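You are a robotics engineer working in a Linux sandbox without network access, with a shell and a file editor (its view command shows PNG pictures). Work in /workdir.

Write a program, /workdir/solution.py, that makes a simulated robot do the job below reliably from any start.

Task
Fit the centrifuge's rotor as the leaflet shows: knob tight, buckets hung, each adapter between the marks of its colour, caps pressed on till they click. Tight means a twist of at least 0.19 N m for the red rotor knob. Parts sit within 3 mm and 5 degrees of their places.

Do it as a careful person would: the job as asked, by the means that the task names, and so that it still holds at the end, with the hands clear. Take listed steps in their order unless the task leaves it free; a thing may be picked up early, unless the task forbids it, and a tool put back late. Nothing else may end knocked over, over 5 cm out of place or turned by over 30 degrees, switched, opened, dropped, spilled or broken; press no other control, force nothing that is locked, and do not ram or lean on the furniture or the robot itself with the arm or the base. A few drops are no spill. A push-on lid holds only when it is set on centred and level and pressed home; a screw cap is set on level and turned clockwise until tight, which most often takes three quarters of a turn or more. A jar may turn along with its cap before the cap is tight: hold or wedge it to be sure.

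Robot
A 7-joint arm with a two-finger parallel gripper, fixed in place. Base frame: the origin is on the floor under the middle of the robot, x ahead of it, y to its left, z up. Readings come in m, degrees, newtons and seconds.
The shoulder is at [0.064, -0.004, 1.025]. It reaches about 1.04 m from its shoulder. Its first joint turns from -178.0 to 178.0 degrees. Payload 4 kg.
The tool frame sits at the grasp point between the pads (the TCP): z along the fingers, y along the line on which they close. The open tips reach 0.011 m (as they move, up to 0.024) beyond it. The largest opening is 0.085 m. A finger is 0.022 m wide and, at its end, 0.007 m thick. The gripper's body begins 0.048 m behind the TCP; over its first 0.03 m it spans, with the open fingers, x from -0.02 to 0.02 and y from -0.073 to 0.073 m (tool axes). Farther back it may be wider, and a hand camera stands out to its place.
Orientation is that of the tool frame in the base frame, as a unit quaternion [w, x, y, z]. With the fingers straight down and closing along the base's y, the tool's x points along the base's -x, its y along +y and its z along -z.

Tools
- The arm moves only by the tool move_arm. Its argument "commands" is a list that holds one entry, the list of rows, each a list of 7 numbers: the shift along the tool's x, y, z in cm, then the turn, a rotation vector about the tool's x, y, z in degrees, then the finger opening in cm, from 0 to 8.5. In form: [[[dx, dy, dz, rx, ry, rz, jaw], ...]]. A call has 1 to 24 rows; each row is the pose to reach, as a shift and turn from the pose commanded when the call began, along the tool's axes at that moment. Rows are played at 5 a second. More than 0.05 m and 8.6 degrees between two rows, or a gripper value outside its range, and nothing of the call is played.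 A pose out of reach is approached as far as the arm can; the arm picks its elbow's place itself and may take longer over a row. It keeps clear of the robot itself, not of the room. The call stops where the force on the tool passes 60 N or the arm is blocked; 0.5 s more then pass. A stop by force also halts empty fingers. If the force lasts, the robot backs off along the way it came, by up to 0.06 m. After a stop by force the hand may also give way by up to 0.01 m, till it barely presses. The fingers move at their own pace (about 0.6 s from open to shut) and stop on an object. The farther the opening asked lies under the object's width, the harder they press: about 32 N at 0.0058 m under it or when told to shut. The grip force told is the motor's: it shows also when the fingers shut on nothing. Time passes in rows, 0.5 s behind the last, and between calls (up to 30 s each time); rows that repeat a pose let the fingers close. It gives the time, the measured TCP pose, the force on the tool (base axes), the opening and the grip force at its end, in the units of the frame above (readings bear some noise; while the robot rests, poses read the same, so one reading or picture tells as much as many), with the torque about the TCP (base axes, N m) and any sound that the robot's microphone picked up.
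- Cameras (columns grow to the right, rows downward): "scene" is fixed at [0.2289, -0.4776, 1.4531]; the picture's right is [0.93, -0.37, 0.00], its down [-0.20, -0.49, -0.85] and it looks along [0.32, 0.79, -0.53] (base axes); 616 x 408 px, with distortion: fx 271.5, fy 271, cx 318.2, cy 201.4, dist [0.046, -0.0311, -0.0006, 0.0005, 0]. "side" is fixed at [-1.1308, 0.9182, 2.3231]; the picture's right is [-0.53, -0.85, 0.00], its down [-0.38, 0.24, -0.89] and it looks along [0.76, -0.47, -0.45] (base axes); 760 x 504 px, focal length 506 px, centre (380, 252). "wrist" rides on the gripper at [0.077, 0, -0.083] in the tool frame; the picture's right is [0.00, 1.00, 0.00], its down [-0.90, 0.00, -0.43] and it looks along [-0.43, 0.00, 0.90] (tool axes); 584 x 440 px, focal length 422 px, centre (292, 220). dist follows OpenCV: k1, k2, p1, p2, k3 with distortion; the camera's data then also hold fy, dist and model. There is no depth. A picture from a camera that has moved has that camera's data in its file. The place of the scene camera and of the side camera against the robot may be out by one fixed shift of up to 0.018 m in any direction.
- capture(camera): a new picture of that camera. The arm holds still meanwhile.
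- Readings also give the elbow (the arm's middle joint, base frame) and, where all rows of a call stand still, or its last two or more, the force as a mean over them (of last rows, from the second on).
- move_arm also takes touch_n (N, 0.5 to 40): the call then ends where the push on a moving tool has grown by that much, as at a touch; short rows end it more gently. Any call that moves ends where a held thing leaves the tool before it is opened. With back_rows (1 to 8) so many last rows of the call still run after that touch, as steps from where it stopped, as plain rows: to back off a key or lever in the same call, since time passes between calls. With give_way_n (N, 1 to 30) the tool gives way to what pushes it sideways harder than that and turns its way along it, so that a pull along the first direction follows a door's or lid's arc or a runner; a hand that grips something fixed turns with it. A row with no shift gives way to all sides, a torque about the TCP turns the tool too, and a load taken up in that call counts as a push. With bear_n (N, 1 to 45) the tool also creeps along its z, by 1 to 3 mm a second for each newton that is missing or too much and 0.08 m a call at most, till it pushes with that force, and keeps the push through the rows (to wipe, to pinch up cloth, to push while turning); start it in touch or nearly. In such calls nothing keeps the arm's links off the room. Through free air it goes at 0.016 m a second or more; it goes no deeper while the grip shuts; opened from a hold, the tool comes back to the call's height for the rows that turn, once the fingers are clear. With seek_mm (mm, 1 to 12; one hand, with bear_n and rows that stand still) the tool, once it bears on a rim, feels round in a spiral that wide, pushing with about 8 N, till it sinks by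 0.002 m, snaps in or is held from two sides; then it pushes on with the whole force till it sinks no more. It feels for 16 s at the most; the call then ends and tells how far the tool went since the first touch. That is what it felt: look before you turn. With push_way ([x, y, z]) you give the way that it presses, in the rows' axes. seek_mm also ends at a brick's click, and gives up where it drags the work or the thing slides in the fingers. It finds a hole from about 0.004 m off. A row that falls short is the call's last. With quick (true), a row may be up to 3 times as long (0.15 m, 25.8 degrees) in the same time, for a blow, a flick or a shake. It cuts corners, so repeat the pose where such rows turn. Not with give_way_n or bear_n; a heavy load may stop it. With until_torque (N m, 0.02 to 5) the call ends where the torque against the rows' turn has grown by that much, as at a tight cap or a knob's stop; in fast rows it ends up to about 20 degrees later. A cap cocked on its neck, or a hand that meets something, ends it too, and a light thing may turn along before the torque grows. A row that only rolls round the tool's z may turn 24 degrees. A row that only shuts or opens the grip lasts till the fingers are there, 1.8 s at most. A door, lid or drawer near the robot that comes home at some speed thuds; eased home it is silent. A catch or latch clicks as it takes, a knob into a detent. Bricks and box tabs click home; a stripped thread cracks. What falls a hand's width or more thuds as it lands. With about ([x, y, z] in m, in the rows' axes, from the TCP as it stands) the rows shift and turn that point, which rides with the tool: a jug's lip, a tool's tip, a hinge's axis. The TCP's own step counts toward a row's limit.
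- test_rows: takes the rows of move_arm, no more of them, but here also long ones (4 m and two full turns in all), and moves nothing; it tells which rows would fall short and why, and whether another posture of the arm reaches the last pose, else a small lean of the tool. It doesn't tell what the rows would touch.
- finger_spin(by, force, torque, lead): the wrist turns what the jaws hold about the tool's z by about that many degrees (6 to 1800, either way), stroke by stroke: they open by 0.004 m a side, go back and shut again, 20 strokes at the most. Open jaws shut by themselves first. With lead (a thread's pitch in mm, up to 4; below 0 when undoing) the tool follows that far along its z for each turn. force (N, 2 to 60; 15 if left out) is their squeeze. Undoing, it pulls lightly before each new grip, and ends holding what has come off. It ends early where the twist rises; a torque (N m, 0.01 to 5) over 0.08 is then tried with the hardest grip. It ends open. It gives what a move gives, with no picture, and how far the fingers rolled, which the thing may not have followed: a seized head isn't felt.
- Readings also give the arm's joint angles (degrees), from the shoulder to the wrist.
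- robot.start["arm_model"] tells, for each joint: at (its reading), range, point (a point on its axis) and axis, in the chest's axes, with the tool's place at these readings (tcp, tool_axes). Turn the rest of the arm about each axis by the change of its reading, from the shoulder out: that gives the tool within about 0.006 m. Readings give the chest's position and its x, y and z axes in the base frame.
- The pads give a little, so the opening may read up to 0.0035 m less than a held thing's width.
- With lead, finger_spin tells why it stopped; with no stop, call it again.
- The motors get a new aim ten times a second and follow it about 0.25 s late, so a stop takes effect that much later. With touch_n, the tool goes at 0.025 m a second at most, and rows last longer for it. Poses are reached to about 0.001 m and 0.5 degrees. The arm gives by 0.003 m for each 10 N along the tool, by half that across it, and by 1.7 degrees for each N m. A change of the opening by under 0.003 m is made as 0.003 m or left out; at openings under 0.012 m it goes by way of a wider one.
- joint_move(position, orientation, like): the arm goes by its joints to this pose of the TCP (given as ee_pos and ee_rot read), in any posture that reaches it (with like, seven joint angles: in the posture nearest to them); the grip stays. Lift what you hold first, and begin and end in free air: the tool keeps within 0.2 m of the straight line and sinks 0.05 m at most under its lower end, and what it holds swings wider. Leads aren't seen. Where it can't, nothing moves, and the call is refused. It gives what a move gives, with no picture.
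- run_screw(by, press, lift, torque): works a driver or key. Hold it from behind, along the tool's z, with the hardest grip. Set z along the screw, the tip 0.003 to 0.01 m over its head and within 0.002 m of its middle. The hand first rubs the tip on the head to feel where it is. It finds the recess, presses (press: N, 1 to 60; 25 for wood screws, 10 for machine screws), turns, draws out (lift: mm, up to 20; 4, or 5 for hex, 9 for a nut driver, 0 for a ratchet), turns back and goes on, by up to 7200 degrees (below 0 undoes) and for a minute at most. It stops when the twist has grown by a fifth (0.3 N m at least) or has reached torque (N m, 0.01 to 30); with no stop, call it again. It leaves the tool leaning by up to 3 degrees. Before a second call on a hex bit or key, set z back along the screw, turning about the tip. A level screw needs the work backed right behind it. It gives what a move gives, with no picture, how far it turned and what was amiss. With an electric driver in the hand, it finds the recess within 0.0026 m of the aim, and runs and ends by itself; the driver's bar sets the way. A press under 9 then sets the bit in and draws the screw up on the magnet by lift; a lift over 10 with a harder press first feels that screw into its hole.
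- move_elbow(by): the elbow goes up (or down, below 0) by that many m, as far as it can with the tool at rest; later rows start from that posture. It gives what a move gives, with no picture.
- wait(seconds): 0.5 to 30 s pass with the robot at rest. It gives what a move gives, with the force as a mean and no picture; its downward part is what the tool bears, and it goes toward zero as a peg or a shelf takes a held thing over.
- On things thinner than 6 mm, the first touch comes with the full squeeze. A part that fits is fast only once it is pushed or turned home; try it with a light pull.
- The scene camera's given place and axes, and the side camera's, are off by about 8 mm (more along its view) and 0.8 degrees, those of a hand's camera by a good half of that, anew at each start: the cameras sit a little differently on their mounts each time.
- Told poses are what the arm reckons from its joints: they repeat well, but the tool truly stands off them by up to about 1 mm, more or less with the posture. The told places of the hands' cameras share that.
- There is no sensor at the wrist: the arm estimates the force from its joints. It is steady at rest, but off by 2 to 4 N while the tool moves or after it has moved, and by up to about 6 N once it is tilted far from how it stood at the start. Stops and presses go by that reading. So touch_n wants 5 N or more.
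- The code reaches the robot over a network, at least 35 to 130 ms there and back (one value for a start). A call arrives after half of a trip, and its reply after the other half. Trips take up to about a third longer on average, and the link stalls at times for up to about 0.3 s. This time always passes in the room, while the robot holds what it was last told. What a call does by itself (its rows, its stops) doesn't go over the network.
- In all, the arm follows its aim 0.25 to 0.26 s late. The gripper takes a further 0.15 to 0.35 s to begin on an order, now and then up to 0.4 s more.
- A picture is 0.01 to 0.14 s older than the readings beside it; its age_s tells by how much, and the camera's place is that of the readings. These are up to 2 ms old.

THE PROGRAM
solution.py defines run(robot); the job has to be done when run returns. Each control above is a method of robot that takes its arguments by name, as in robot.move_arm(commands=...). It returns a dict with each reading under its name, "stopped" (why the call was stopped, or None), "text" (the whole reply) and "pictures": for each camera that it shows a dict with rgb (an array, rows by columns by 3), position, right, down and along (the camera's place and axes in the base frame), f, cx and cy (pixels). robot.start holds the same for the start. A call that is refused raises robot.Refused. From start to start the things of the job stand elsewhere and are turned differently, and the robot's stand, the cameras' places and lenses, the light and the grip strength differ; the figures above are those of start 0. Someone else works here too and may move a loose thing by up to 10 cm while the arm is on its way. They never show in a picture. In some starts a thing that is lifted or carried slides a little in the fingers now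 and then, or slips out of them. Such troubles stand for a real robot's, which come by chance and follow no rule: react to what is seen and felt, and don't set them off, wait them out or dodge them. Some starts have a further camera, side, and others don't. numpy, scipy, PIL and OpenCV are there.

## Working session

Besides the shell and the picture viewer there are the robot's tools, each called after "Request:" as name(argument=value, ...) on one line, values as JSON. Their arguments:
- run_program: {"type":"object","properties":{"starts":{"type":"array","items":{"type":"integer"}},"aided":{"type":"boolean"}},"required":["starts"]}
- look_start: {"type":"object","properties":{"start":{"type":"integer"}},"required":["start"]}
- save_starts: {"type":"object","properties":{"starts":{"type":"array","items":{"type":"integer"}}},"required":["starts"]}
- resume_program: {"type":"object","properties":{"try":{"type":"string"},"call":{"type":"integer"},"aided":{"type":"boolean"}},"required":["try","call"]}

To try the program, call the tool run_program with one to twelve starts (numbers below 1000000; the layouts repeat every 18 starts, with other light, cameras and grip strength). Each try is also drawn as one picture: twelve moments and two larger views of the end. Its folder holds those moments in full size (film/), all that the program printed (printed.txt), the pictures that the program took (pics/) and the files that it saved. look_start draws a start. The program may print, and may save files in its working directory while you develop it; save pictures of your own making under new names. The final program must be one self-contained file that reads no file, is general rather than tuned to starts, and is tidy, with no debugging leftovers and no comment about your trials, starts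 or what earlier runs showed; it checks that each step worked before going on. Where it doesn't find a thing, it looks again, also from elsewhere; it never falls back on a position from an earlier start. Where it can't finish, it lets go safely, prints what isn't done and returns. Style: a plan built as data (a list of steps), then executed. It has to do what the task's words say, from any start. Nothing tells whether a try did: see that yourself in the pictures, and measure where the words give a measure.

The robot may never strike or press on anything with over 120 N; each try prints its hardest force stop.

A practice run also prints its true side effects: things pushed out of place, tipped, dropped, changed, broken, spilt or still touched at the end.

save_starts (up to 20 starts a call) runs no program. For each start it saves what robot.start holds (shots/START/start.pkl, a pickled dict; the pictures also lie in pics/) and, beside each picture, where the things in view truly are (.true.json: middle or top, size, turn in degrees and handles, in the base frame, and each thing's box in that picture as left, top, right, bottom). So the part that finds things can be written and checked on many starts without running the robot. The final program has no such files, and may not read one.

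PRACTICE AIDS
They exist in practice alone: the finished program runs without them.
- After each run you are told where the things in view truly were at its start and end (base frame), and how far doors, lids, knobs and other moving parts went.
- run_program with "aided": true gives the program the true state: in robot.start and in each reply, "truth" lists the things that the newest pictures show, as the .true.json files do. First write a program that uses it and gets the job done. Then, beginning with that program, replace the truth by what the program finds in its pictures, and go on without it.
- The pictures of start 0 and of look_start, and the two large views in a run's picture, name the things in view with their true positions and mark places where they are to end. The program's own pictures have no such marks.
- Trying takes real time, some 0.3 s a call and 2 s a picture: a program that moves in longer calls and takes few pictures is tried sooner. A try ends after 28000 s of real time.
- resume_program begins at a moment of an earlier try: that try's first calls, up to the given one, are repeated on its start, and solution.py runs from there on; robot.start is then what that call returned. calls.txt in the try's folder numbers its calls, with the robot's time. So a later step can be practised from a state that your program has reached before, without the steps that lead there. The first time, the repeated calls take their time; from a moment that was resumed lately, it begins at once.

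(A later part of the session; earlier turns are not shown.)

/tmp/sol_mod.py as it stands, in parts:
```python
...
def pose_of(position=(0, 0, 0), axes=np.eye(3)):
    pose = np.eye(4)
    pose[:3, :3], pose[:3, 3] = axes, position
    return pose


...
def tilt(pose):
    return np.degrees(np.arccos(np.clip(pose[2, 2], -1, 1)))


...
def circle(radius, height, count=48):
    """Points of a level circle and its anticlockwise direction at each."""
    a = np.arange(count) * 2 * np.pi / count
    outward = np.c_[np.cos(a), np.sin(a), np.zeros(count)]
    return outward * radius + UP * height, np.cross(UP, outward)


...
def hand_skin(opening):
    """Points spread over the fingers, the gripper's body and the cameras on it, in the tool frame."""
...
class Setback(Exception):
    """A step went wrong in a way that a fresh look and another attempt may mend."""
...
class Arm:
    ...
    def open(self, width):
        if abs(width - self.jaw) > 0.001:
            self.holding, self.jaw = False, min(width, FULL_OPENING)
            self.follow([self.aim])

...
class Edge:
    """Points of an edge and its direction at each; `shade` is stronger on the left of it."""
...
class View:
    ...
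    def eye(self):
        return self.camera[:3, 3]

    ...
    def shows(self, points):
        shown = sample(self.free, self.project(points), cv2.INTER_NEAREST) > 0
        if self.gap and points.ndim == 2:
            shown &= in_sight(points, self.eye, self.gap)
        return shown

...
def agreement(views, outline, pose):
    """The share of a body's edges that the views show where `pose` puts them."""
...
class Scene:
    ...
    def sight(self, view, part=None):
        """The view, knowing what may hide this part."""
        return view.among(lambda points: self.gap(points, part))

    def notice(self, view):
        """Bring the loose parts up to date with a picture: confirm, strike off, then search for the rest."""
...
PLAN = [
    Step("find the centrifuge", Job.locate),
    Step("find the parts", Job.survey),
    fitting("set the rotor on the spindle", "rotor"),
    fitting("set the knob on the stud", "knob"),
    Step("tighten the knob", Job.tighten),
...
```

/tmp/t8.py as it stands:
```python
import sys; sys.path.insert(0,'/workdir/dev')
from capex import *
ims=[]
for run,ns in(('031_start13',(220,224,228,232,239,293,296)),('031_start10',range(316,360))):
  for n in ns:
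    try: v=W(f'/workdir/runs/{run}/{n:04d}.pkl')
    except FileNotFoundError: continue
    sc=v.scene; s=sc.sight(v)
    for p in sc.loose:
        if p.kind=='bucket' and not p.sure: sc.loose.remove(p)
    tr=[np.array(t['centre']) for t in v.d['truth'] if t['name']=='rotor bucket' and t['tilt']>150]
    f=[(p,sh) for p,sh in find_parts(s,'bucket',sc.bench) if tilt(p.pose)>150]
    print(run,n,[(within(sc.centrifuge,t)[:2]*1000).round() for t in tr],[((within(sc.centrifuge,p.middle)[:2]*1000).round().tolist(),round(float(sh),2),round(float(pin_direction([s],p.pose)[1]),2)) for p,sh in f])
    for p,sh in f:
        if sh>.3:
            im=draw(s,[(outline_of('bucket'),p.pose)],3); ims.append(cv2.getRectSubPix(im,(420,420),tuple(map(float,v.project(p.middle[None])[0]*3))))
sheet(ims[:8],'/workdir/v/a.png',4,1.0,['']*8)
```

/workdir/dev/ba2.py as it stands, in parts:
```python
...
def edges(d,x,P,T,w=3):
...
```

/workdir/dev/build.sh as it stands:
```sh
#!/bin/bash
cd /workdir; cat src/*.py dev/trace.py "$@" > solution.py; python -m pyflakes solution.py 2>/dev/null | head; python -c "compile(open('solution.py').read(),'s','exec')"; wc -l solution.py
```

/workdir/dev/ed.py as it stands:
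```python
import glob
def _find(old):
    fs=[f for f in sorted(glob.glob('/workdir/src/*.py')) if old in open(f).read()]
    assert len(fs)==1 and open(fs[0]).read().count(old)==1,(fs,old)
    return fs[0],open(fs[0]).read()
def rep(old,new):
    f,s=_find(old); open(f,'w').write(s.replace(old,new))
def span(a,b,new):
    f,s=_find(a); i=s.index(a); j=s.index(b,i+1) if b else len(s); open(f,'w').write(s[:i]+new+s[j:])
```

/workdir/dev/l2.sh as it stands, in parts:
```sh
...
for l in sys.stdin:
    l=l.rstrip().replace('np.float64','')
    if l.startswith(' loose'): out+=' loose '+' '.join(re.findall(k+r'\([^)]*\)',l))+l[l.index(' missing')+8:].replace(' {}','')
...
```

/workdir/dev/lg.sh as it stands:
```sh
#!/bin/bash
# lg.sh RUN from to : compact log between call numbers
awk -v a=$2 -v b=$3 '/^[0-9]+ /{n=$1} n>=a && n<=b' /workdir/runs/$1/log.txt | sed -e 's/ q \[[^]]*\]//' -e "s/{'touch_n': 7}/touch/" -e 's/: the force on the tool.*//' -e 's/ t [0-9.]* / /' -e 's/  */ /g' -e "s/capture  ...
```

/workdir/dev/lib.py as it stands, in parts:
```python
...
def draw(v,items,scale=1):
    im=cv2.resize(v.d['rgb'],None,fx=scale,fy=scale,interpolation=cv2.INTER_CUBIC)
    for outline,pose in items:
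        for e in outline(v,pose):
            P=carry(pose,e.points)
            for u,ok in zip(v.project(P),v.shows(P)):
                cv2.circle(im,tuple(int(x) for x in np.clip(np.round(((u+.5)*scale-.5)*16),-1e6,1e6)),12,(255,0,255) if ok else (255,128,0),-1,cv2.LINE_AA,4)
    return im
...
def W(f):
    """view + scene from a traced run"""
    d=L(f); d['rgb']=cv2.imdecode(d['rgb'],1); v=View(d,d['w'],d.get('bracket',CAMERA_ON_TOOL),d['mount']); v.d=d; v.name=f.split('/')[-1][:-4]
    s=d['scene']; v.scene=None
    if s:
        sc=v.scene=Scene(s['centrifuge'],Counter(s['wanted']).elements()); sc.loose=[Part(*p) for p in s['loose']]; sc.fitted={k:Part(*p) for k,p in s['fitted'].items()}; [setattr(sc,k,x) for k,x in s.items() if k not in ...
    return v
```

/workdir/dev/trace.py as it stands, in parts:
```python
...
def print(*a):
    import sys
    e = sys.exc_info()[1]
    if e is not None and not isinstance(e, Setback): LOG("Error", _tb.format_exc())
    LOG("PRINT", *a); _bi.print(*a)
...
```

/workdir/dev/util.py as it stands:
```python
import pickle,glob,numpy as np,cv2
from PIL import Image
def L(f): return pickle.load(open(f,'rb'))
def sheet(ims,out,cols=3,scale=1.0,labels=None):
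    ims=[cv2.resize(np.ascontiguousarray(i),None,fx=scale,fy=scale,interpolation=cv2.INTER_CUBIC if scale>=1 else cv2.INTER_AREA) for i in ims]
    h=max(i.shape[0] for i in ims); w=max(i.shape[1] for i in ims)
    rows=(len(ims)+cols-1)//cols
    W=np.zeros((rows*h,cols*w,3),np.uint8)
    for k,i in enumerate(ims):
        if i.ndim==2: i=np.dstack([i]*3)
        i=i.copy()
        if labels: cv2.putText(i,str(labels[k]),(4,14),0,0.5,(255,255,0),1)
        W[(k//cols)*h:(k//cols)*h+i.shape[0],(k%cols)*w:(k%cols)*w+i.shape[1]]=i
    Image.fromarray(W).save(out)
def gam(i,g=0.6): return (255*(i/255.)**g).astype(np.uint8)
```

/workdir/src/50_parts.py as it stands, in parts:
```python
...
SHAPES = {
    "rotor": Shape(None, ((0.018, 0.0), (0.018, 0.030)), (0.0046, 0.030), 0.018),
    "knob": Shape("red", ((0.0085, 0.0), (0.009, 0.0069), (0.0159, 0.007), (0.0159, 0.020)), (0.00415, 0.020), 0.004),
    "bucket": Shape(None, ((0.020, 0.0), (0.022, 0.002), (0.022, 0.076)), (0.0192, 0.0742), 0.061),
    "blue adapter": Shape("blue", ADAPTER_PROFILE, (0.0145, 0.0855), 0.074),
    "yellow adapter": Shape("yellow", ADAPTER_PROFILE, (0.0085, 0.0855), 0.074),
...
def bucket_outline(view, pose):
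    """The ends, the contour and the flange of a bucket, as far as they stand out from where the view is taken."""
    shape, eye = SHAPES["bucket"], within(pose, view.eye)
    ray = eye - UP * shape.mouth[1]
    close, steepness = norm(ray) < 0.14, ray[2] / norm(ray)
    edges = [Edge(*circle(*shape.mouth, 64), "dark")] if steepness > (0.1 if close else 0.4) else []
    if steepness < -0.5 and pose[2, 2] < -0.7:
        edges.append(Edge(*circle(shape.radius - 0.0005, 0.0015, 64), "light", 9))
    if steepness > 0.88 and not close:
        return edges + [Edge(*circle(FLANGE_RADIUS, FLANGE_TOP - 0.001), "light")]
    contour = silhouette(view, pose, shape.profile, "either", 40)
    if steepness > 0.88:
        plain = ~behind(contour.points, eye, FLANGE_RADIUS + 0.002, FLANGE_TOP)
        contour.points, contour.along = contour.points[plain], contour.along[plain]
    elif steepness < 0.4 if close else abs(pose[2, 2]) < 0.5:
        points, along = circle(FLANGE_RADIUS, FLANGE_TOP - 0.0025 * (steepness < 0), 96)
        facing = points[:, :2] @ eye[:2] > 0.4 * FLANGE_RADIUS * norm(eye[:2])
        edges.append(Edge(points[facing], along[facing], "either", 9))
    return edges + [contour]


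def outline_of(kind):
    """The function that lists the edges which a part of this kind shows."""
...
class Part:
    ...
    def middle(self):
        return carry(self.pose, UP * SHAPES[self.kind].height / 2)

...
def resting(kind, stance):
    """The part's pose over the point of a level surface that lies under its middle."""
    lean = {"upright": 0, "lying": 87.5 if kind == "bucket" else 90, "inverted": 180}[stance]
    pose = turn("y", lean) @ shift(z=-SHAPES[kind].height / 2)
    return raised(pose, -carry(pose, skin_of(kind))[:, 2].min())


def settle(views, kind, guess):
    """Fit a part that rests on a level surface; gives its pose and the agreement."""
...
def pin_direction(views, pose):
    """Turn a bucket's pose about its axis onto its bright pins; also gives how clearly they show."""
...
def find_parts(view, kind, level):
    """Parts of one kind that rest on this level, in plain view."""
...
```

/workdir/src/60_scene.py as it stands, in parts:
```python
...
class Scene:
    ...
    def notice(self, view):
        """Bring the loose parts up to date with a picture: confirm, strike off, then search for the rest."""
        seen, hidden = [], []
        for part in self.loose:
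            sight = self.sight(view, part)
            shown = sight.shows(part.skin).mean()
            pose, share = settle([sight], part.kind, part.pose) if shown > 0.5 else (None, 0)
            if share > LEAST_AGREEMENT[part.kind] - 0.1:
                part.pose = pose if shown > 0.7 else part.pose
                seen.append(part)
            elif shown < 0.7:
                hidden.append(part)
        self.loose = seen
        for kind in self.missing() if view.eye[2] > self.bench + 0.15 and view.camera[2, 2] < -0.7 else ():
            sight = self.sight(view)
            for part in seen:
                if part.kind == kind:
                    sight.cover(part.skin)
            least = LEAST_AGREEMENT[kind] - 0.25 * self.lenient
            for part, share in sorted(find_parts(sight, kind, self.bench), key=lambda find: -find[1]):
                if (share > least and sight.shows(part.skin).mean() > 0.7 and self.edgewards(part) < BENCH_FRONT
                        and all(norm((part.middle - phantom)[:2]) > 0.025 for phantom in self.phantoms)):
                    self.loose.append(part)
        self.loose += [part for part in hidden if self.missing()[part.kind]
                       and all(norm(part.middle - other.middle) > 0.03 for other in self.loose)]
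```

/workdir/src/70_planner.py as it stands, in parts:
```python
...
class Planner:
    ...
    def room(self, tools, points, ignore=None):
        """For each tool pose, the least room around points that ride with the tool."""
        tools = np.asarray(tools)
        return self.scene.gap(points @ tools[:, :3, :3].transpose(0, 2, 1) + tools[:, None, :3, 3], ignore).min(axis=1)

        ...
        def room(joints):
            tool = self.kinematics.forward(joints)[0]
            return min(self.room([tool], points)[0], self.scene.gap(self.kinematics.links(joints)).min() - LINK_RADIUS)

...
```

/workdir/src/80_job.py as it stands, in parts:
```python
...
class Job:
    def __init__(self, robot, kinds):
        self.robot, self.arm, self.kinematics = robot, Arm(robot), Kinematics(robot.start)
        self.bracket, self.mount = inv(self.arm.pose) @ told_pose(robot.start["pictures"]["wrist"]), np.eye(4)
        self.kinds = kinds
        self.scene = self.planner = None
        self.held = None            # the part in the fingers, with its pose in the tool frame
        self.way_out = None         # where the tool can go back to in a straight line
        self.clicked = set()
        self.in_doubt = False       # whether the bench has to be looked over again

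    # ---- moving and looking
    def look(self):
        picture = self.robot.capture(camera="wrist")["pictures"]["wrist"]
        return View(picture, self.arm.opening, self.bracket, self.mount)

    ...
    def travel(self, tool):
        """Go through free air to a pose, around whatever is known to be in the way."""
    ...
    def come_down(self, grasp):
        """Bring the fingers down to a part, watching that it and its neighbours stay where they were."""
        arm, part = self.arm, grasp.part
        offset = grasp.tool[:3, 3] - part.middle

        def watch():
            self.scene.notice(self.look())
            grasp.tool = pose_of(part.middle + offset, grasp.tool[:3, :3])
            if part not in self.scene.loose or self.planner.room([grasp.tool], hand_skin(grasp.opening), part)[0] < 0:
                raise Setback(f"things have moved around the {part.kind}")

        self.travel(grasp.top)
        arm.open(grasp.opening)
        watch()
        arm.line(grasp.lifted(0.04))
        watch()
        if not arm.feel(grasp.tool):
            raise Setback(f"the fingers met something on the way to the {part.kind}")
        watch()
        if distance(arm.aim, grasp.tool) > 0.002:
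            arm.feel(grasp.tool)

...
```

```bash
cd /workdir && python - <<'E'
import sys; sys.path.insert(0,'dev')
from ed import *
rep('''0.0015, 64), "light", 9))''','''0.0015, 64), "dark", 9))''')
E
cat dev/state.py; export OMP_NUM_THREADS=1; (timeout 570 python dev/surv.py 2>&1 | head -1 > /tmp/o1  & sleep 3; (python /tmp/t8.py | sed 's/array//g; s/031_start//' | cut -c1-56) > /tmp/o2 2>&1; wait); cat /tmp/o1; cat /tmp/o2 | paste - - ; sed -n 312,320p runs/031_start10/calls.txt | cut -c1-100
```

```text
"""state.py RUN N : prints code that restores the job state of that capture"""
import sys; sys.path.insert(0,'/workdir/dev')
from util import *
import base64
d=L(f'/workdir/runs/{sys.argv[1]}/{int(sys.argv[2]):04d}.pkl')
keep={k:d.get(k) for k in('mount','holding','jaw','held','clicked','scene','step')}
def plain(o):
    if isinstance(o,np.ndarray): return 'np.array(%r)'%o.round(7).tolist()
    if isinstance(o,dict): return '{'+','.join(plain(k)+':'+plain(v) for k,v in o.items())+'}'
    if isinstance(o,tuple): return '('+''.join(plain(x)+',' for x in o)+')'
    if isinstance(o,list): return '['+','.join(map(plain,o))+']'
    if isinstance(o,np.generic): return repr(o.item())
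    return repr(o)
print('_D='+plain(keep))
print('''
def _restore(j):
    s=_D['scene']; j.mount=_D['mount']; j.clicked=_D['clicked']
    sc=j.scene=Scene(s['centrifuge'],s['wanted']); sc.loose=[Part(*p) for p in s['loose']]; sc.fitted={k:Part(*p) for k,p in s['fitted'].items()}
    for k,v in s.items():
        if k not in('centrifuge','wanted','loose','fitted'): setattr(sc,k,v)
    j.planner=Planner(j.kinematics,sc); j.arm.jaw=_D['jaw']; j.arm.holding=_D['holding']; j.held=_D['held'] and Part(*_D['held'])
    return j
_init3=Job.__init__
def _init4(self,robot,kinds): _init3(self,robot,kinds); _restore(self)
Job.__init__=_init4
PLAN[:]=PLAN[[st.title for st in PLAN].index(_D['step']):]
''')
310 [(0.51, '024_start63', '26'), (0.52, '028_start100', '26'), (0.53, '027_start80', '26'), (0.53, '027_start81', '26'), (0.53, '027_start83', '26'), (0.56, '026_start73', '26'), (0.6, '024_start62', '26'), (0.64, '026_start67', '26')]
13 220 [([ 148., -172.])] [([149.0, -174.0], 0.88, 0.61)	13 224 [([ 148., -172.])] [([148.0, -173.0], 0.68, 0.66)
13 228 [] [([-365.0, -150.0], 0.34, 0.35), ([-47.0, 14.0	13 232 [([ 148., -172.])] [([120.0, -212.0], 0.36, 0.18)
13 239 [] [([-292.0, 159.0], 0.06, 0.23), ([11.0, 52.0],	13 293 [([ 148., -172.])] [([148.0, -173.0], 0.61, 0.36)
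13 296 [([ 148., -172.])] [([148.0, -174.0], 0.64, 0.79)	10 318 [] [([-19.0, -219.0], 0.71, 0.82), ([-11.0, -34.0
10 320 [] [([-34.0, 8.0], 0.04, 0.57), ([113.0, 259.0], 	10 322 [] [([-19.0, -219.0], 0.76, 0.77), ([6.0, -35.0],
10 324 [] [([311.0, 364.0], 0.09, 0.21), ([34.0, -8.0], 	10 326 [] [([-20.0, -218.0], 0.72, 0.76), ([-52.0, 29.0]
10 328 [] [([-319.0, 92.0], 0.14, 0.31), ([35.0, 2.0], -	10 330 [] [([-19.0, -218.0], 0.8, 0.76)]
10 332 [] [([123.0, 264.0], -0.08, 0.14), ([294.0, 490.0	10 336 [] [([361.0, -325.0], 0.03, 0.04)]
10 338 [] [([-20.0, -218.0], 0.63, 0.48), ([45.0, -38.0]	10 340 [] [([115.0, 253.0], 0.04, 0.73), ([-12.0, 33.0],
10 342 [] [([153.0, 241.0], -0.07, 0.15), ([77.0, 241.0]	10 345 [] [([114.0, 257.0], 0.14, 0.61), ([-5.0, 149.0],
10 348 [] [([310.0, 363.0], 0.1, 0.2), ([306.0, 278.0], 	10 350 [] [([-19.0, -218.0], 0.71, 0.72), ([-11.0, -34.0
10 353 [] [([-18.0, -218.0], 0.48, 0.38), ([-38.0, -45.0	10 355 [] [([-257.0, -132.0], 0.12, 0.14), ([-321.0, -14
10 357 [] [([-19.0, -220.0], 0.75, 0.53), ([-182.0, -256	10 359 [] [([-20.0, -218.0], 0.68, 0.48), ([-112.0, -167
312 745.3 s capture
313 748.3 s move_arm
314 749.7 s move_arm
315 751.3 s wait
316 754.1 s move_arm
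317 759.3 s joint_move
318 759.4 s capture
319 765.9 s joint_move
320 766.0 s capture
```

```bash
cd /workdir && python - <<'E'
import sys; sys.path.insert(0,'dev')
from ed import *
rep('''            for part, share in sorted(find_parts(sight, kind, self.bench), key=lambda find: -find[1]):
''','''            finds = find_parts(sight, kind, self.bench)
            for part, share in sorted(finds, key=lambda find: (tilt(find[0].pose) > 135, -find[1])):
''')
E
python dev/state.py 031_start10 318 > /tmp/st.py && cat >> /tmp/st.py <<'E'
PLAN[:]=PLAN[:2]
_init5=Job.__init__
def _init6(self,robot,kinds): _init5(self,robot,kinds); self.in_doubt=True
Job.__init__=_init6
E
dev/build.sh /tmp/st.py
```

```text
1971 solution.py
```

Request:
resume_program(try="031_start10", call=318, aided=true)

```text
start 10: the program ran to its end; ended at 1358 s after 210 calls; force stops 0; side effects: none; picture: runs/032_start10/film.png
truly, at the start (base frame, m): rotor middle [0.29, 0.34, 0.755], turned -48.0 degrees; rotor bucket middle [0.556, 0.021, 0.778], turned -49.0 degrees; yellow tube adapter middle [0.431, 0.477, 0.783], turned -56.0 degrees; rotor bucket middle [0.593, -0.046, 0.778], turned -64.0 degrees; blue tube adapter middle [0.372, 0.509, 0.783], turned -27.0 degrees; rotor bucket middle [0.602, 0.103, 0.778], turned -44.0 degrees; yellow tube adapter middle [0.449, 0.554, 0.783], turned -61.0 degrees; rotor bucket middle [0.656, 0.052, 0.778], turned -59.0 degrees; blue tube adapter middle [0.235, 0.486, 0.783], turned -36.0 degrees; red rotor knob middle [0.138, 0.486, 0.75], turned -44.0 degrees; green bucket cap middle [0.759, 0.269, 0.753], turned 37.0 degrees; green bucket cap middle [0.773, 0.111, 0.753], turned -70.0 degrees; green bucket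 cap middle [0.679, -0.086, 0.753], turned -65.0 degrees; green bucket cap middle [0.822, 0.024, 0.753], turned -65.0 degrees; swing-out centrifuge lid middle [0.636, 0.367, 1.038], turned to 115.0 degrees (shut 0.0, open 115.0)
truly, at the end (base frame, m): 
truly, parts that move: swing-out centrifuge lid turns from 0 (shut) to 115 (open) degrees: 115 at the start, 115 to 115 on the way, 115 at the end
hang bucket 4: things have moved around the bucket
hang bucket 4: things have moved around the bucket
hang bucket 4: things have moved around the bucket
hang bucket 4: things have moved around the bucket
hang bucket 4: things have moved around the bucket
hang bucket 4: things have moved around the bucket
hang bucket 4: things have moved around the bucket
hang bucket 4: things have moved around the bucket
hang bucket 4: things have moved around the bucket
hang bucket 4: things have moved around the bucket
hang bucket 4: things have moved around the bucket
hang bucket 4: things have moved around the bucket
hang bucket 4: things have moved around the bucket
hang bucket 4: things have moved around the bucket
Not done: hang bucket 4; put blue adapter 1 between the blue marks
calls 210 cpu 136
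```

```bash
cd /workdir && dev/lg.sh 032_start10 0 17 170 | sed 's/ cap(.*missing/ missing/; s/ F \[.*w / w /; s/np.float64//g'; cat > /tmp/t10.py <<'E'
import sys; sys.path.insert(0,'/workdir/dev')
from capex import *
ims=[]
run=sys.argv[1]
for n in re.findall(r"^(\d+) capture \['\w+', 'come_down'",open(f'/workdir/runs/{run}/log.txt').read(),re.M)[:3]:
    v=W(f'/workdir/runs/{run}/{int(n):04d}.pkl'); p=[p for p in v.scene.loose if p.kind=='bucket'][0]; s=v.scene.sight(v,p)
    pose,sh=settle([s],'bucket',p.pose); print(n,sh,s.shows(p.skin).mean(),pin_direction([s],pose)[1],[round(agreement([s],lambda *_:[e],pose),2) for e in bucket_outline(s,pose)])
    ims.append(draw(s,[(outline_of('bucket'),pose)],1))
sheet(ims,'/workdir/v/a.png',3,1.0,['']*8)
E
OMP_NUM_THREADS=1 python /tmp/t10.py 032_start10
```

```text
1 joint_move [0.6718, -0.0029, 1.1331] w 0.0851 
2 cap
 loose missing {}
3 joint_move [0.5367, 0.081, 0.9512] w 0.0851 
4 cap
5 joint_move [0.6388, 0.044, 0.9575] w 0.0851 
6 joint_move [0.687, -0.0031, 0.9511] w 0.0851 
7 cap
 examine bucket [((0.17), -75), ((0.61), 39), ((0.14), -73), ((0.18), -70)]
 examined 0.69 178
STEP hang bucket 4
 grasp bucket [ -20. -218. 38.] None
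 grasp bucket [ -20. -218. 38.] None
 grasp bucket [ -20. -218. 38.] merit 6.9 lean 37 twist 58 open 0.066 away [0. 0. 0.17]
8 joint_move [0.6326, 0.0607, 0.9979] w 0.0851 
9 move_arm [0.6327, 0.0608, 0.9981] w 0.0665 
10 cap
 loose missing {}
11 move_arm [0.6331, 0.0614, 0.8652] w 0.0665 
12 cap
 loose missing {'bucket': 1}
PRINT hang bucket 4: things have moved around the bucket
13 move_arm [0.6331, 0.0609, 0.9978] w 0.0665 
14 joint_move [0.6717, -0.003, 1.1327] w 0.0665 
15 move_arm [0.6717, -0.0031, 1.1328] w 0.0851 
16 cap
 loose missing {}
17 joint_move [0.5368, 0.0816, 0.9512] w 0.0851 
10 0.34145299145299146 0.035211267605633804 0.0 [np.float64(0.56), np.float64(0.39)]
12 0.31 0.9577464788732394 0.35190432573910113 [np.float64(0.11), np.float64(0.42)]
24 -0.15 0.0 0.0 [np.float64(0.0), np.float64(0.0)]
```

View /workdir/v/a.png

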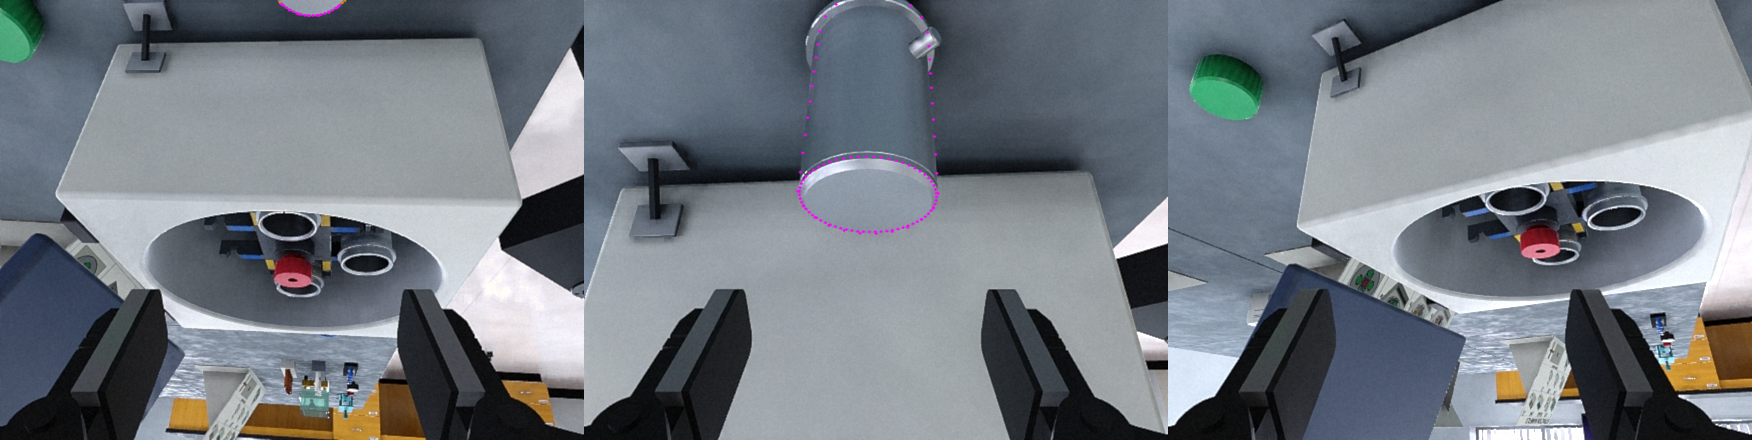

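```bash
cd /workdir && python - <<'E'
import sys; sys.path.insert(0,'dev')
from ed import *
rep('''    if steepness < -0.5 and pose[2, 2] < -0.7:
        edges.append(Edge(*circle(shape.radius - 0.0005, 0.0015, 64), "dark", 9))''','''    if steepness < -0.7 and pose[2, 2] < -0.7 and not close:
        edges.append(Edge(*circle(shape.radius - 0.0005, 0.0015, 64), "dark", 9))
    elif steepness < -0.4 and eye[2] < -0.02 and norm(eye) < 0.2:
        edges.append(Edge(*circle(*shape.profile[0], 32), "either"))''')
span('''        arm, part = self.arm, grasp.part
        offset =''','''        self.travel(grasp.top)''','''        arm, scene, part = self.arm, self.scene, grasp.part
        offset = grasp.tool[:3, 3] - part.middle
        shows_badly = any(norm(part.middle - place) < 0.006 for place in self.lost_from_sight)

        def watch():
            if shows_badly:
                return
            scene.notice(self.look())
            grasp.tool = pose_of(part.middle + offset, grasp.tool[:3, :3])
            if part not in scene.loose:
                self.lost_from_sight.append(part.middle)
                raise Setback(f"the {part.kind} is no longer seen where it was")
            if self.planner.room([grasp.tool], hand_skin(grasp.opening), part)[0] < 0:
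                raise Setback(f"things have moved around the {part.kind}")

''')
rep('''        self.clicked = set()
''','''        self.clicked = set()
        self.lost_from_sight = []   # a part that is found again at one of these places is taken by feel
''')
E
cat >> /tmp/t10.py <<'E'
v=W(f'/workdir/runs/{run}/0012.pkl'); p=[p for p in v.scene.loose if p.kind=='bucket'][0]; s=v.scene.sight(v,p)
import dataclasses
for r in(.019,.0195,.02):
  for h in(.002,.003):
    SHAPES['bucket']=dataclasses.replace(SHAPES['bucket'],profile=((r,0),(.022,h),(.022,.076)))
    g=pose_of(np.r_[p.middle[:2],v.scene.bench])@resting('bucket','inverted')
    pose,sh=settle([s],'bucket',g); print(r,h,round(sh,2),[round(float(agreement([s],lambda *_:[e],pose)),2) for e in bucket_outline(s,pose)])
E
OMP_NUM_THREADS=1 python /tmp/t10.py 032_start10; dev/build.sh /tmp/st.py
```

```text
10 0.34145299145299146 0.035211267605633804 0.0 [np.float64(0.56), np.float64(0.39)]
12 0.31 0.9577464788732394 0.35190432573910113 [np.float64(0.11), np.float64(0.42)]
24 -0.15 0.0 0.0 [np.float64(0.0), np.float64(0.0)]
0.019 0.002 0.4 [0.38, 0.38]
0.019 0.003 0.43 [0.36, 0.38]
0.0195 0.002 0.4 [0.39, 0.47]
0.0195 0.003 0.41 [0.36, 0.41]
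0.02 0.002 0.4 [0.39, 0.44]
0.02 0.003 0.39 [0.05, 0.44]
1980 solution.py
```

Request:
resume_program(try="031_start10", call=318, aided=true)

```text
start 10: the program ran to its end; ended at 1039 s after 148 calls; force stops 0; side effects: none; picture: runs/033_start10/film.png
truly, at the start (base frame, m): rotor middle [0.29, 0.34, 0.755], turned -48.0 degrees; rotor bucket middle [0.556, 0.021, 0.778], turned -49.0 degrees; yellow tube adapter middle [0.431, 0.477, 0.783], turned -56.0 degrees; rotor bucket middle [0.593, -0.046, 0.778], turned -64.0 degrees; blue tube adapter middle [0.372, 0.509, 0.783], turned -27.0 degrees; rotor bucket middle [0.602, 0.103, 0.778], turned -44.0 degrees; yellow tube adapter middle [0.449, 0.554, 0.783], turned -61.0 degrees; rotor bucket middle [0.656, 0.052, 0.778], turned -59.0 degrees; blue tube adapter middle [0.235, 0.486, 0.783], turned -36.0 degrees; red rotor knob middle [0.138, 0.486, 0.75], turned -44.0 degrees; green bucket cap middle [0.759, 0.269, 0.753], turned 37.0 degrees; green bucket cap middle [0.773, 0.111, 0.753], turned -70.0 degrees; green bucket cap middle [0.679, -0.086, 0.753], turned -65.0 degrees; green bucket cap middle [0.822, 0.024, 0.753], turned -65.0 degrees; swing-out centrifuge lid middle [0.636, 0.367, 1.038], turned to 115.0 degrees (shut 0.0, open 115.0)
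truly, at the end (base frame, m): rotor middle [0.497, 0.241, 0.847], turned -48.0 degrees; rotor bucket middle [0.449, 0.201, 0.828], turned 41.0 degrees; yellow tube adapter middle [0.431, 0.477, 0.783], turned -56.0 degrees; rotor bucket middle [0.542, 0.283, 0.828], turned -139.0 degrees; blue tube adapter middle [0.542, 0.283, 0.837], turned -167.0 degrees; rotor bucket middle [0.538, 0.195, 0.828], turned -47.0 degrees; yellow tube adapter middle [0.449, 0.554, 0.783], turned -61.0 degrees; rotor bucket middle [0.455, 0.288, 0.828], turned -48.0 degrees; blue tube adapter middle [0.235, 0.486, 0.783], turned -36.0 degrees; red rotor knob middle [0.496, 0.241, 0.872], turned -26.0 degrees; green bucket cap middle [0.759, 0.269, 0.753], turned 37.0 degrees; green bucket cap middle [0.773, 0.111, 0.753], turned -70.0 degrees; green bucket cap middle [0.679, -0.086, 0.753], turned -65.0 degrees; green bucket cap middle [0.822, 0.024, 0.753], turned -65.0 degrees; swing-out centrifuge lid middle [0.636, 0.367, 1.038], turned to 115.0 degrees (shut 0.0, open 115.0)
truly, parts that move: swing-out centrifuge lid turns from 0 (shut) to 115 (open) degrees: 115 at the start, 115 to 115 on the way, 115 at the end
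hang bucket 4: the bucket is no longer seen where it was
The rotor is fitted.
calls 148 cpu 44
```

```bash
cd /workdir && cat dev/final.sh && cat dev/build.sh && wc -l src/*.py && cp -r src dev/src_v6 && bash dev/final.sh
```

```text
#!/bin/bash
cd /workdir; cat src/*.py | grep -v '^ *LOG(' > solution.py
python -m pyflakes solution.py 2>/dev/null; python -c "compile(open('solution.py').read(),'s','exec')"
grep -n "LOG\|vec(\|pickle\|open(\"" solution.py | grep -v rotvec; awk 'length>120{print FILENAME": "FNR" too long"}' solution.py; wc -l solution.py
#!/bin/bash
cd /workdir; cat src/*.py dev/trace.py "$@" > solution.py; python -m pyflakes solution.py 2>/dev/null | head; python -c "compile(open('solution.py').read(),'s','exec')"; wc -l solution.py
   15 src/00_head.py
  102 src/10_geometry.py
   37 src/20_hand.py
  171 src/25_arm.py
  228 src/30_vision.py
  110 src/40_centrifuge.py
  307 src/50_parts.py
   73 src/60_scene.py
  269 src/70_planner.py
  535 src/80_job.py
   58 src/90_plan.py
 1905 total
1895 solution.py
```

```bash
cd /workdir && cat src/00_head.py src/10_geometry.py src/20_hand.py src/25_arm.py
```

```text
"""Fit a swing-out rotor into a centrifuge: rotor, knob, buckets, adapters, caps."""

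from collections import Counter
from contextlib import suppress
from copy import copy
from dataclasses import dataclass, replace
from functools import lru_cache
from itertools import combinations_with_replacement, islice, product

import cv2
import numpy as np
from numpy.linalg import inv, norm
from scipy.spatial.transform import Rotation


# ---------------------------------------------------------------- geometry
# A pose is a 4 x 4 matrix. Lengths are in metres, angles in degrees.

UP = np.array([0.0, 0.0, 1.0])


def pose_of(position=(0, 0, 0), axes=np.eye(3)):
    pose = np.eye(4)
    pose[:3, :3], pose[:3, 3] = axes, position
    return pose


def shift(x=0.0, y=0.0, z=0.0):
    return pose_of((x, y, z))


def turn(axis, degrees):
    return pose_of(axes=Rotation.from_euler(axis, degrees, degrees=True).as_matrix())


def raised(pose, height):
    return shift(z=height) @ pose


def carry(pose, points):
    """Points given in the frame `pose`, expressed in its parent frame."""
    return np.asarray(points) @ pose[:3, :3].T + pose[:3, 3]


def within(pose, points):
    """Points given in the parent frame, expressed in the frame `pose`."""
    return (np.asarray(points) - pose[:3, 3]) @ pose[:3, :3]


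def nudged(pose, step):
    """The pose after a shift and a turn (radians) along its own axes."""
    return pose @ pose_of(step[:3], Rotation.from_rotvec(step[3:]).as_matrix())


def between(a, b, share):
    spin = Rotation.from_matrix(a[:3, :3].T @ b[:3, :3]).as_rotvec()
    return nudged(a, share * np.r_[within(a, b[:3, 3]), spin])


def distance(a, b):
    return norm(a[:3, 3] - b[:3, 3])


def angle(a, b):
    return np.degrees(Rotation.from_matrix(a[:3, :3].T @ b[:3, :3]).magnitude())


def heading(vector):
    return np.degrees(np.arctan2(vector[1], vector[0]))


def tilt(pose):
    return np.degrees(np.arccos(np.clip(pose[2, 2], -1, 1)))


def wrapped(degrees, period=360):
    return (degrees + period / 2) % period - period / 2


def circle(radius, height, count=48):
    """Points of a level circle and its anticlockwise direction at each."""
    a = np.arange(count) * 2 * np.pi / count
    outward = np.c_[np.cos(a), np.sin(a), np.zeros(count)]
    return outward * radius + UP * height, np.cross(UP, outward)


def rectangle(middle, half_x, half_y, count=6, share=0.7):
    """Points on the sides of a level rectangle and its anticlockwise direction at each."""
    outward = np.repeat(circle(1, 0, 4)[0], count, axis=0)
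    along = np.cross(UP, outward)
    spread = np.tile(np.linspace(-share, share, count), 4)[:, None]
    return middle + (outward + spread * along) * [half_x, half_y, 0], along


def box_gap(points, low, high):
    """Signed distance of points from a box."""
    beyond = np.array([np.maximum(a - x, x - b) for x, a, b in zip(np.moveaxis(points, -1, 0), low, high)])
    return norm(np.maximum(beyond, 0), axis=0) + np.minimum(beyond.max(axis=0), 0)


def cylinder_gap(points, radius, low, high):
    """Signed distance of points from a cylinder about the z axis."""
    flat = np.stack([np.hypot(points[..., 0], points[..., 1]), points[..., 2]], axis=-1)
    return box_gap(flat, (-radius, low), (radius, high))


def box_corners(low, high):
    return np.array(list(product(*zip(low, high))))


def box_skin(low, high, spacing):
    """Points spread over the faces of a box."""
    ticks = [np.linspace(a, b, int(np.ceil((b - a) / spacing)) + 1) for a, b in zip(low, high)]
    grid = np.stack(np.meshgrid(*ticks), axis=-1).reshape(-1, 3)
    return grid[box_gap(grid, low, high) > -1e-6]


# ---------------------------------------------------------------- the hand

FULL_OPENING = 0.085
CAMERA_ON_TOOL = shift(0.0769, 0.0002, -0.0826) @ turn("y", -25.5) @ turn("z", 90)


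def tip_reach(opening):
    """How far the finger tips stand beyond the TCP at this opening."""
    link = 0.05715
    return 0.024 - link + np.sqrt(link ** 2 - (opening / 2 - 0.0055) ** 2)


def finger_boxes(opening):
    """Pads, finger backs and knuckles as boxes in the tool frame."""
    tip, half = tip_reach(opening), opening / 2
    boxes = []
    for width, inner, outer, back, front in ((0.011, 0.0, 0.007, 0.0375, 0.0),
                                             (0.010, 0.007, 0.0135, 0.040, 0.006),
                                             (0.020, 0.0, 0.030, 0.075, 0.040)):
        for side in (1, -1):
            near, far = sorted((side * (half + inner), side * (half + outer)))
            boxes.append(((-width, near, tip - back), (width, far, tip - front)))
    return boxes


@lru_cache
def hand_skin(opening):
    """Points spread over the fingers, the gripper's body and the cameras on it, in the tool frame."""
    body = (((-0.020, -0.068, -0.103), (0.020, 0.068, -0.050)),
            ((-0.056, -0.017, -0.120), (-0.033, 0.017, -0.084)),
            ((0.035, -0.021, -0.115), (0.100, 0.021, -0.078)),
            ((0.000, -0.045, -0.170), (0.082, 0.045, -0.135)))
    return np.vstack([box_skin(*box, 0.008) for box in finger_boxes(opening)[:4]]
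                     + [box_skin(*box, 0.015) for box in (*finger_boxes(opening)[4:], *body)]
                     + [circle(0.040, z, 20)[0] for z in np.arange(-0.145, -0.1, 0.014)])


# ---------------------------------------------------------------- the arm

WRIST = -0.31 * UP          # in the tool frame
EASY_STRETCH, FULL_STRETCH = 0.715, 0.735
MAST_BEARING = 92           # beyond this angle of the first joint the elbow nears the robot's mast


class Setback(Exception):
    """A step went wrong in a way that a fresh look and another attempt may mend."""


class NoWay(Setback):
    """The arm cannot get to a pose."""


class Impasse(Exception):
    """A step cannot be done, however often it is attempted."""


class Kinematics:
    """The arm's geometry, from the model that the robot gives."""

    def __init__(self, start):
        model = start["arm_model"]
        chest = pose_of(start["chest position"], np.transpose(start["chest axes"]))
        self.zero, self.limits = np.array(model["at"]), np.array(model["range"])
        self.points, self.axes = carry(chest, model["point"]), np.array(model["axis"]) @ chest[:3, :3].T
        self.tool = chest @ pose_of(model["tcp"], np.transpose(model["tool_axes"]))
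        self.shoulder = self.points[0] * [1, 1, 0]

    def forward(self, joints):
        """The tool's pose, and a point and the direction of each joint's axis."""
        motion, points, axes = np.eye(4), [], []
        spins = Rotation.from_rotvec(self.axes * np.radians(joints - self.zero)[:, None]).as_matrix()
        for point, axis, spin in zip(self.points, self.axes, spins):
            points.append(carry(motion, point))
            axes.append(motion[:3, :3] @ axis)
            motion = motion @ pose_of(point - spin @ point, spin)
        return motion @ self.tool, np.array(points), np.array(axes)

    def bearing(self, point):
        return heading(point - self.shoulder)

    def stretch(self, tool):
        return norm(carry(tool, WRIST) - self.points[1])

    def eased(self, tool):
        """The pose, leaning towards the robot as much as it takes to be within easy reach."""
        pivot = pose_of(tool[:3, 3]) @ turn("z", self.bearing(tool[:3, 3]))
        leaning = (pivot @ turn("y", -lean) @ inv(pivot) @ tool for lean in range(0, 30, 2))
        return next((pose for pose in leaning if self.stretch(pose) < EASY_STRETCH), tool)

    def posture(self, tool):
        """Elbow-up joint angles that reach this pose with room to spare, or None."""
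        bearing = self.bearing(carry(tool, WRIST))
        joints = np.array([bearing, 35, 0, 80, 0, 65, heading(tool[:3, 1]) - bearing + 90])
        used = [0, 1, 3, 4, 5, 6]
        for _ in range(25):
            now, points, axes = self.forward(joints)
            error = np.r_[(tool - now)[:3, 3], 0.3 * Rotation.from_matrix(tool[:3, :3] @ now[:3, :3].T).as_rotvec()]
            if norm(error) < 2e-4:
                joints = wrapped(joints)
                inside = np.all((joints > self.limits[:, 0] + 5) & (joints < self.limits[:, 1] - 5))
                return joints if inside and joints[0] < MAST_BEARING and joints[3] > 14 and joints[5] > 12 else None
            jacobian = np.r_[np.cross(axes, now[:3, 3] - points).T, 0.3 * axes.T][:, used]
            step = np.linalg.solve(jacobian.T @ jacobian + 1e-5 * np.eye(6), jacobian.T @ error)
            joints[used] += np.degrees(step) * min(1, 0.4 / abs(step).max())
        return None

    def links(self, joints):
        """Points along the middle of the forearm and the wrist."""
        tool, points, _ = self.forward(joints)
        return np.vstack([np.linspace(points[3], points[5], 12), np.linspace(points[5], carry(tool, -0.17 * UP), 8)])


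class Arm:
    """Moves the tool to poses in the base frame and keeps the latest readings."""

    def __init__(self, robot):
        self.robot, self.reading = robot, robot.start
        self.aim, self.jaw, self.holding = self.pose, min(self.opening, FULL_OPENING), False
        self.heard = ""

    @property
    def pose(self):
        return pose_of(self.reading["ee_pos"], Rotation.from_quat(np.roll(self.reading["ee_rot"], -1)).as_matrix())

    @property
    def opening(self):
        return self.reading["grip_width"]

    @property
    def joints(self):
        return np.array(self.reading["joint angles"])

    @property
    def force(self):
        return np.array(self.reading["force"])

    @property
    def twist(self):
        return self.reading["moment"][2]

    def note(self, reading, aim):
        """Take in a reply; true if the call ran to its end and the tool is on its aim."""
        self.reading = reading
        self.heard += str(reading.get("heard") or "")
        give = 0.004 + 0.001 * norm(self.force)
        arrived = not reading["stopped"] and distance(self.pose, aim) < give and angle(self.pose, aim) < 500 * give
        self.aim = aim if arrived else self.pose
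        if self.holding and (self.opening < 0.01 or "left the tool" in str(reading["stopped"])):
            self.holding = False
            raise Setback("the part slipped out of the fingers")
        return arrived

    def follow(self, poses, **options):
        """Play the poses as rows; false if the arm stopped short."""
        for first in range(0, len(poses), 24):
            batch = poses[first:first + 24]
            steps = [inv(self.aim) @ pose for pose in batch]
            rows = [np.r_[100 * step[:3, 3], Rotation.from_matrix(step[:3, :3]).as_rotvec(degrees=True),
                          100 * self.jaw].tolist() for step in steps]
            if not self.note(self.robot.move_arm(commands=[rows], **options), batch[-1]):
                return False
        return True

    def line(self, goal, speed=0.12, **options):
        """Go straight to a pose; false if the arm stopped short."""
        rows = int(max(distance(self.aim, goal) * 5 / speed, angle(self.aim, goal) / 6)) + 1
        return self.follow([between(self.aim, goal, (row + 1) / rows) for row in range(rows)], **options)

    def feel(self, goal, slack=0.002, force=7):
        """Go gently towards a pose; false if something stops the tool more than `slack` short of it."""
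        for _ in range(3):
            start = self.aim
            if self.line(goal, 0.025, touch_n=force) or distance(self.aim, goal) < slack:
                return True
            if distance(self.aim, start) < 0.002:
                break
        return False

    def swing(self, goal, joints):
        """Go by the joints to a pose, in the given posture; false if the robot refuses."""
        orientation = np.roll(Rotation.from_matrix(goal[:3, :3]).as_quat(), 1)
        try:
            reading = self.robot.joint_move(position=goal[:3, 3].tolist(), orientation=orientation.tolist(),
                                            like=joints.tolist())
        except self.robot.Refused:
            return False
        if not self.note(reading, goal):
            raise Setback("the arm was stopped on its way")
        return True

    def spin(self, degrees, torque, pitch):
        """Screw down what stands between the fingers; true once it resists with this torque."""
        self.reading = self.robot.finger_spin(by=degrees, force=20, torque=torque, lead=pitch)
        self.aim, self.jaw = self.pose, self.opening
        return "torque" in str(self.reading["stopped"])

    def open(self, width):
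        if abs(width - self.jaw) > 0.001:
            self.holding, self.jaw = False, min(width, FULL_OPENING)
            self.follow([self.aim])

    def shut(self):
        self.open(0.0)

    def wait(self, seconds):
        self.note(self.robot.wait(seconds=seconds), self.aim)
```

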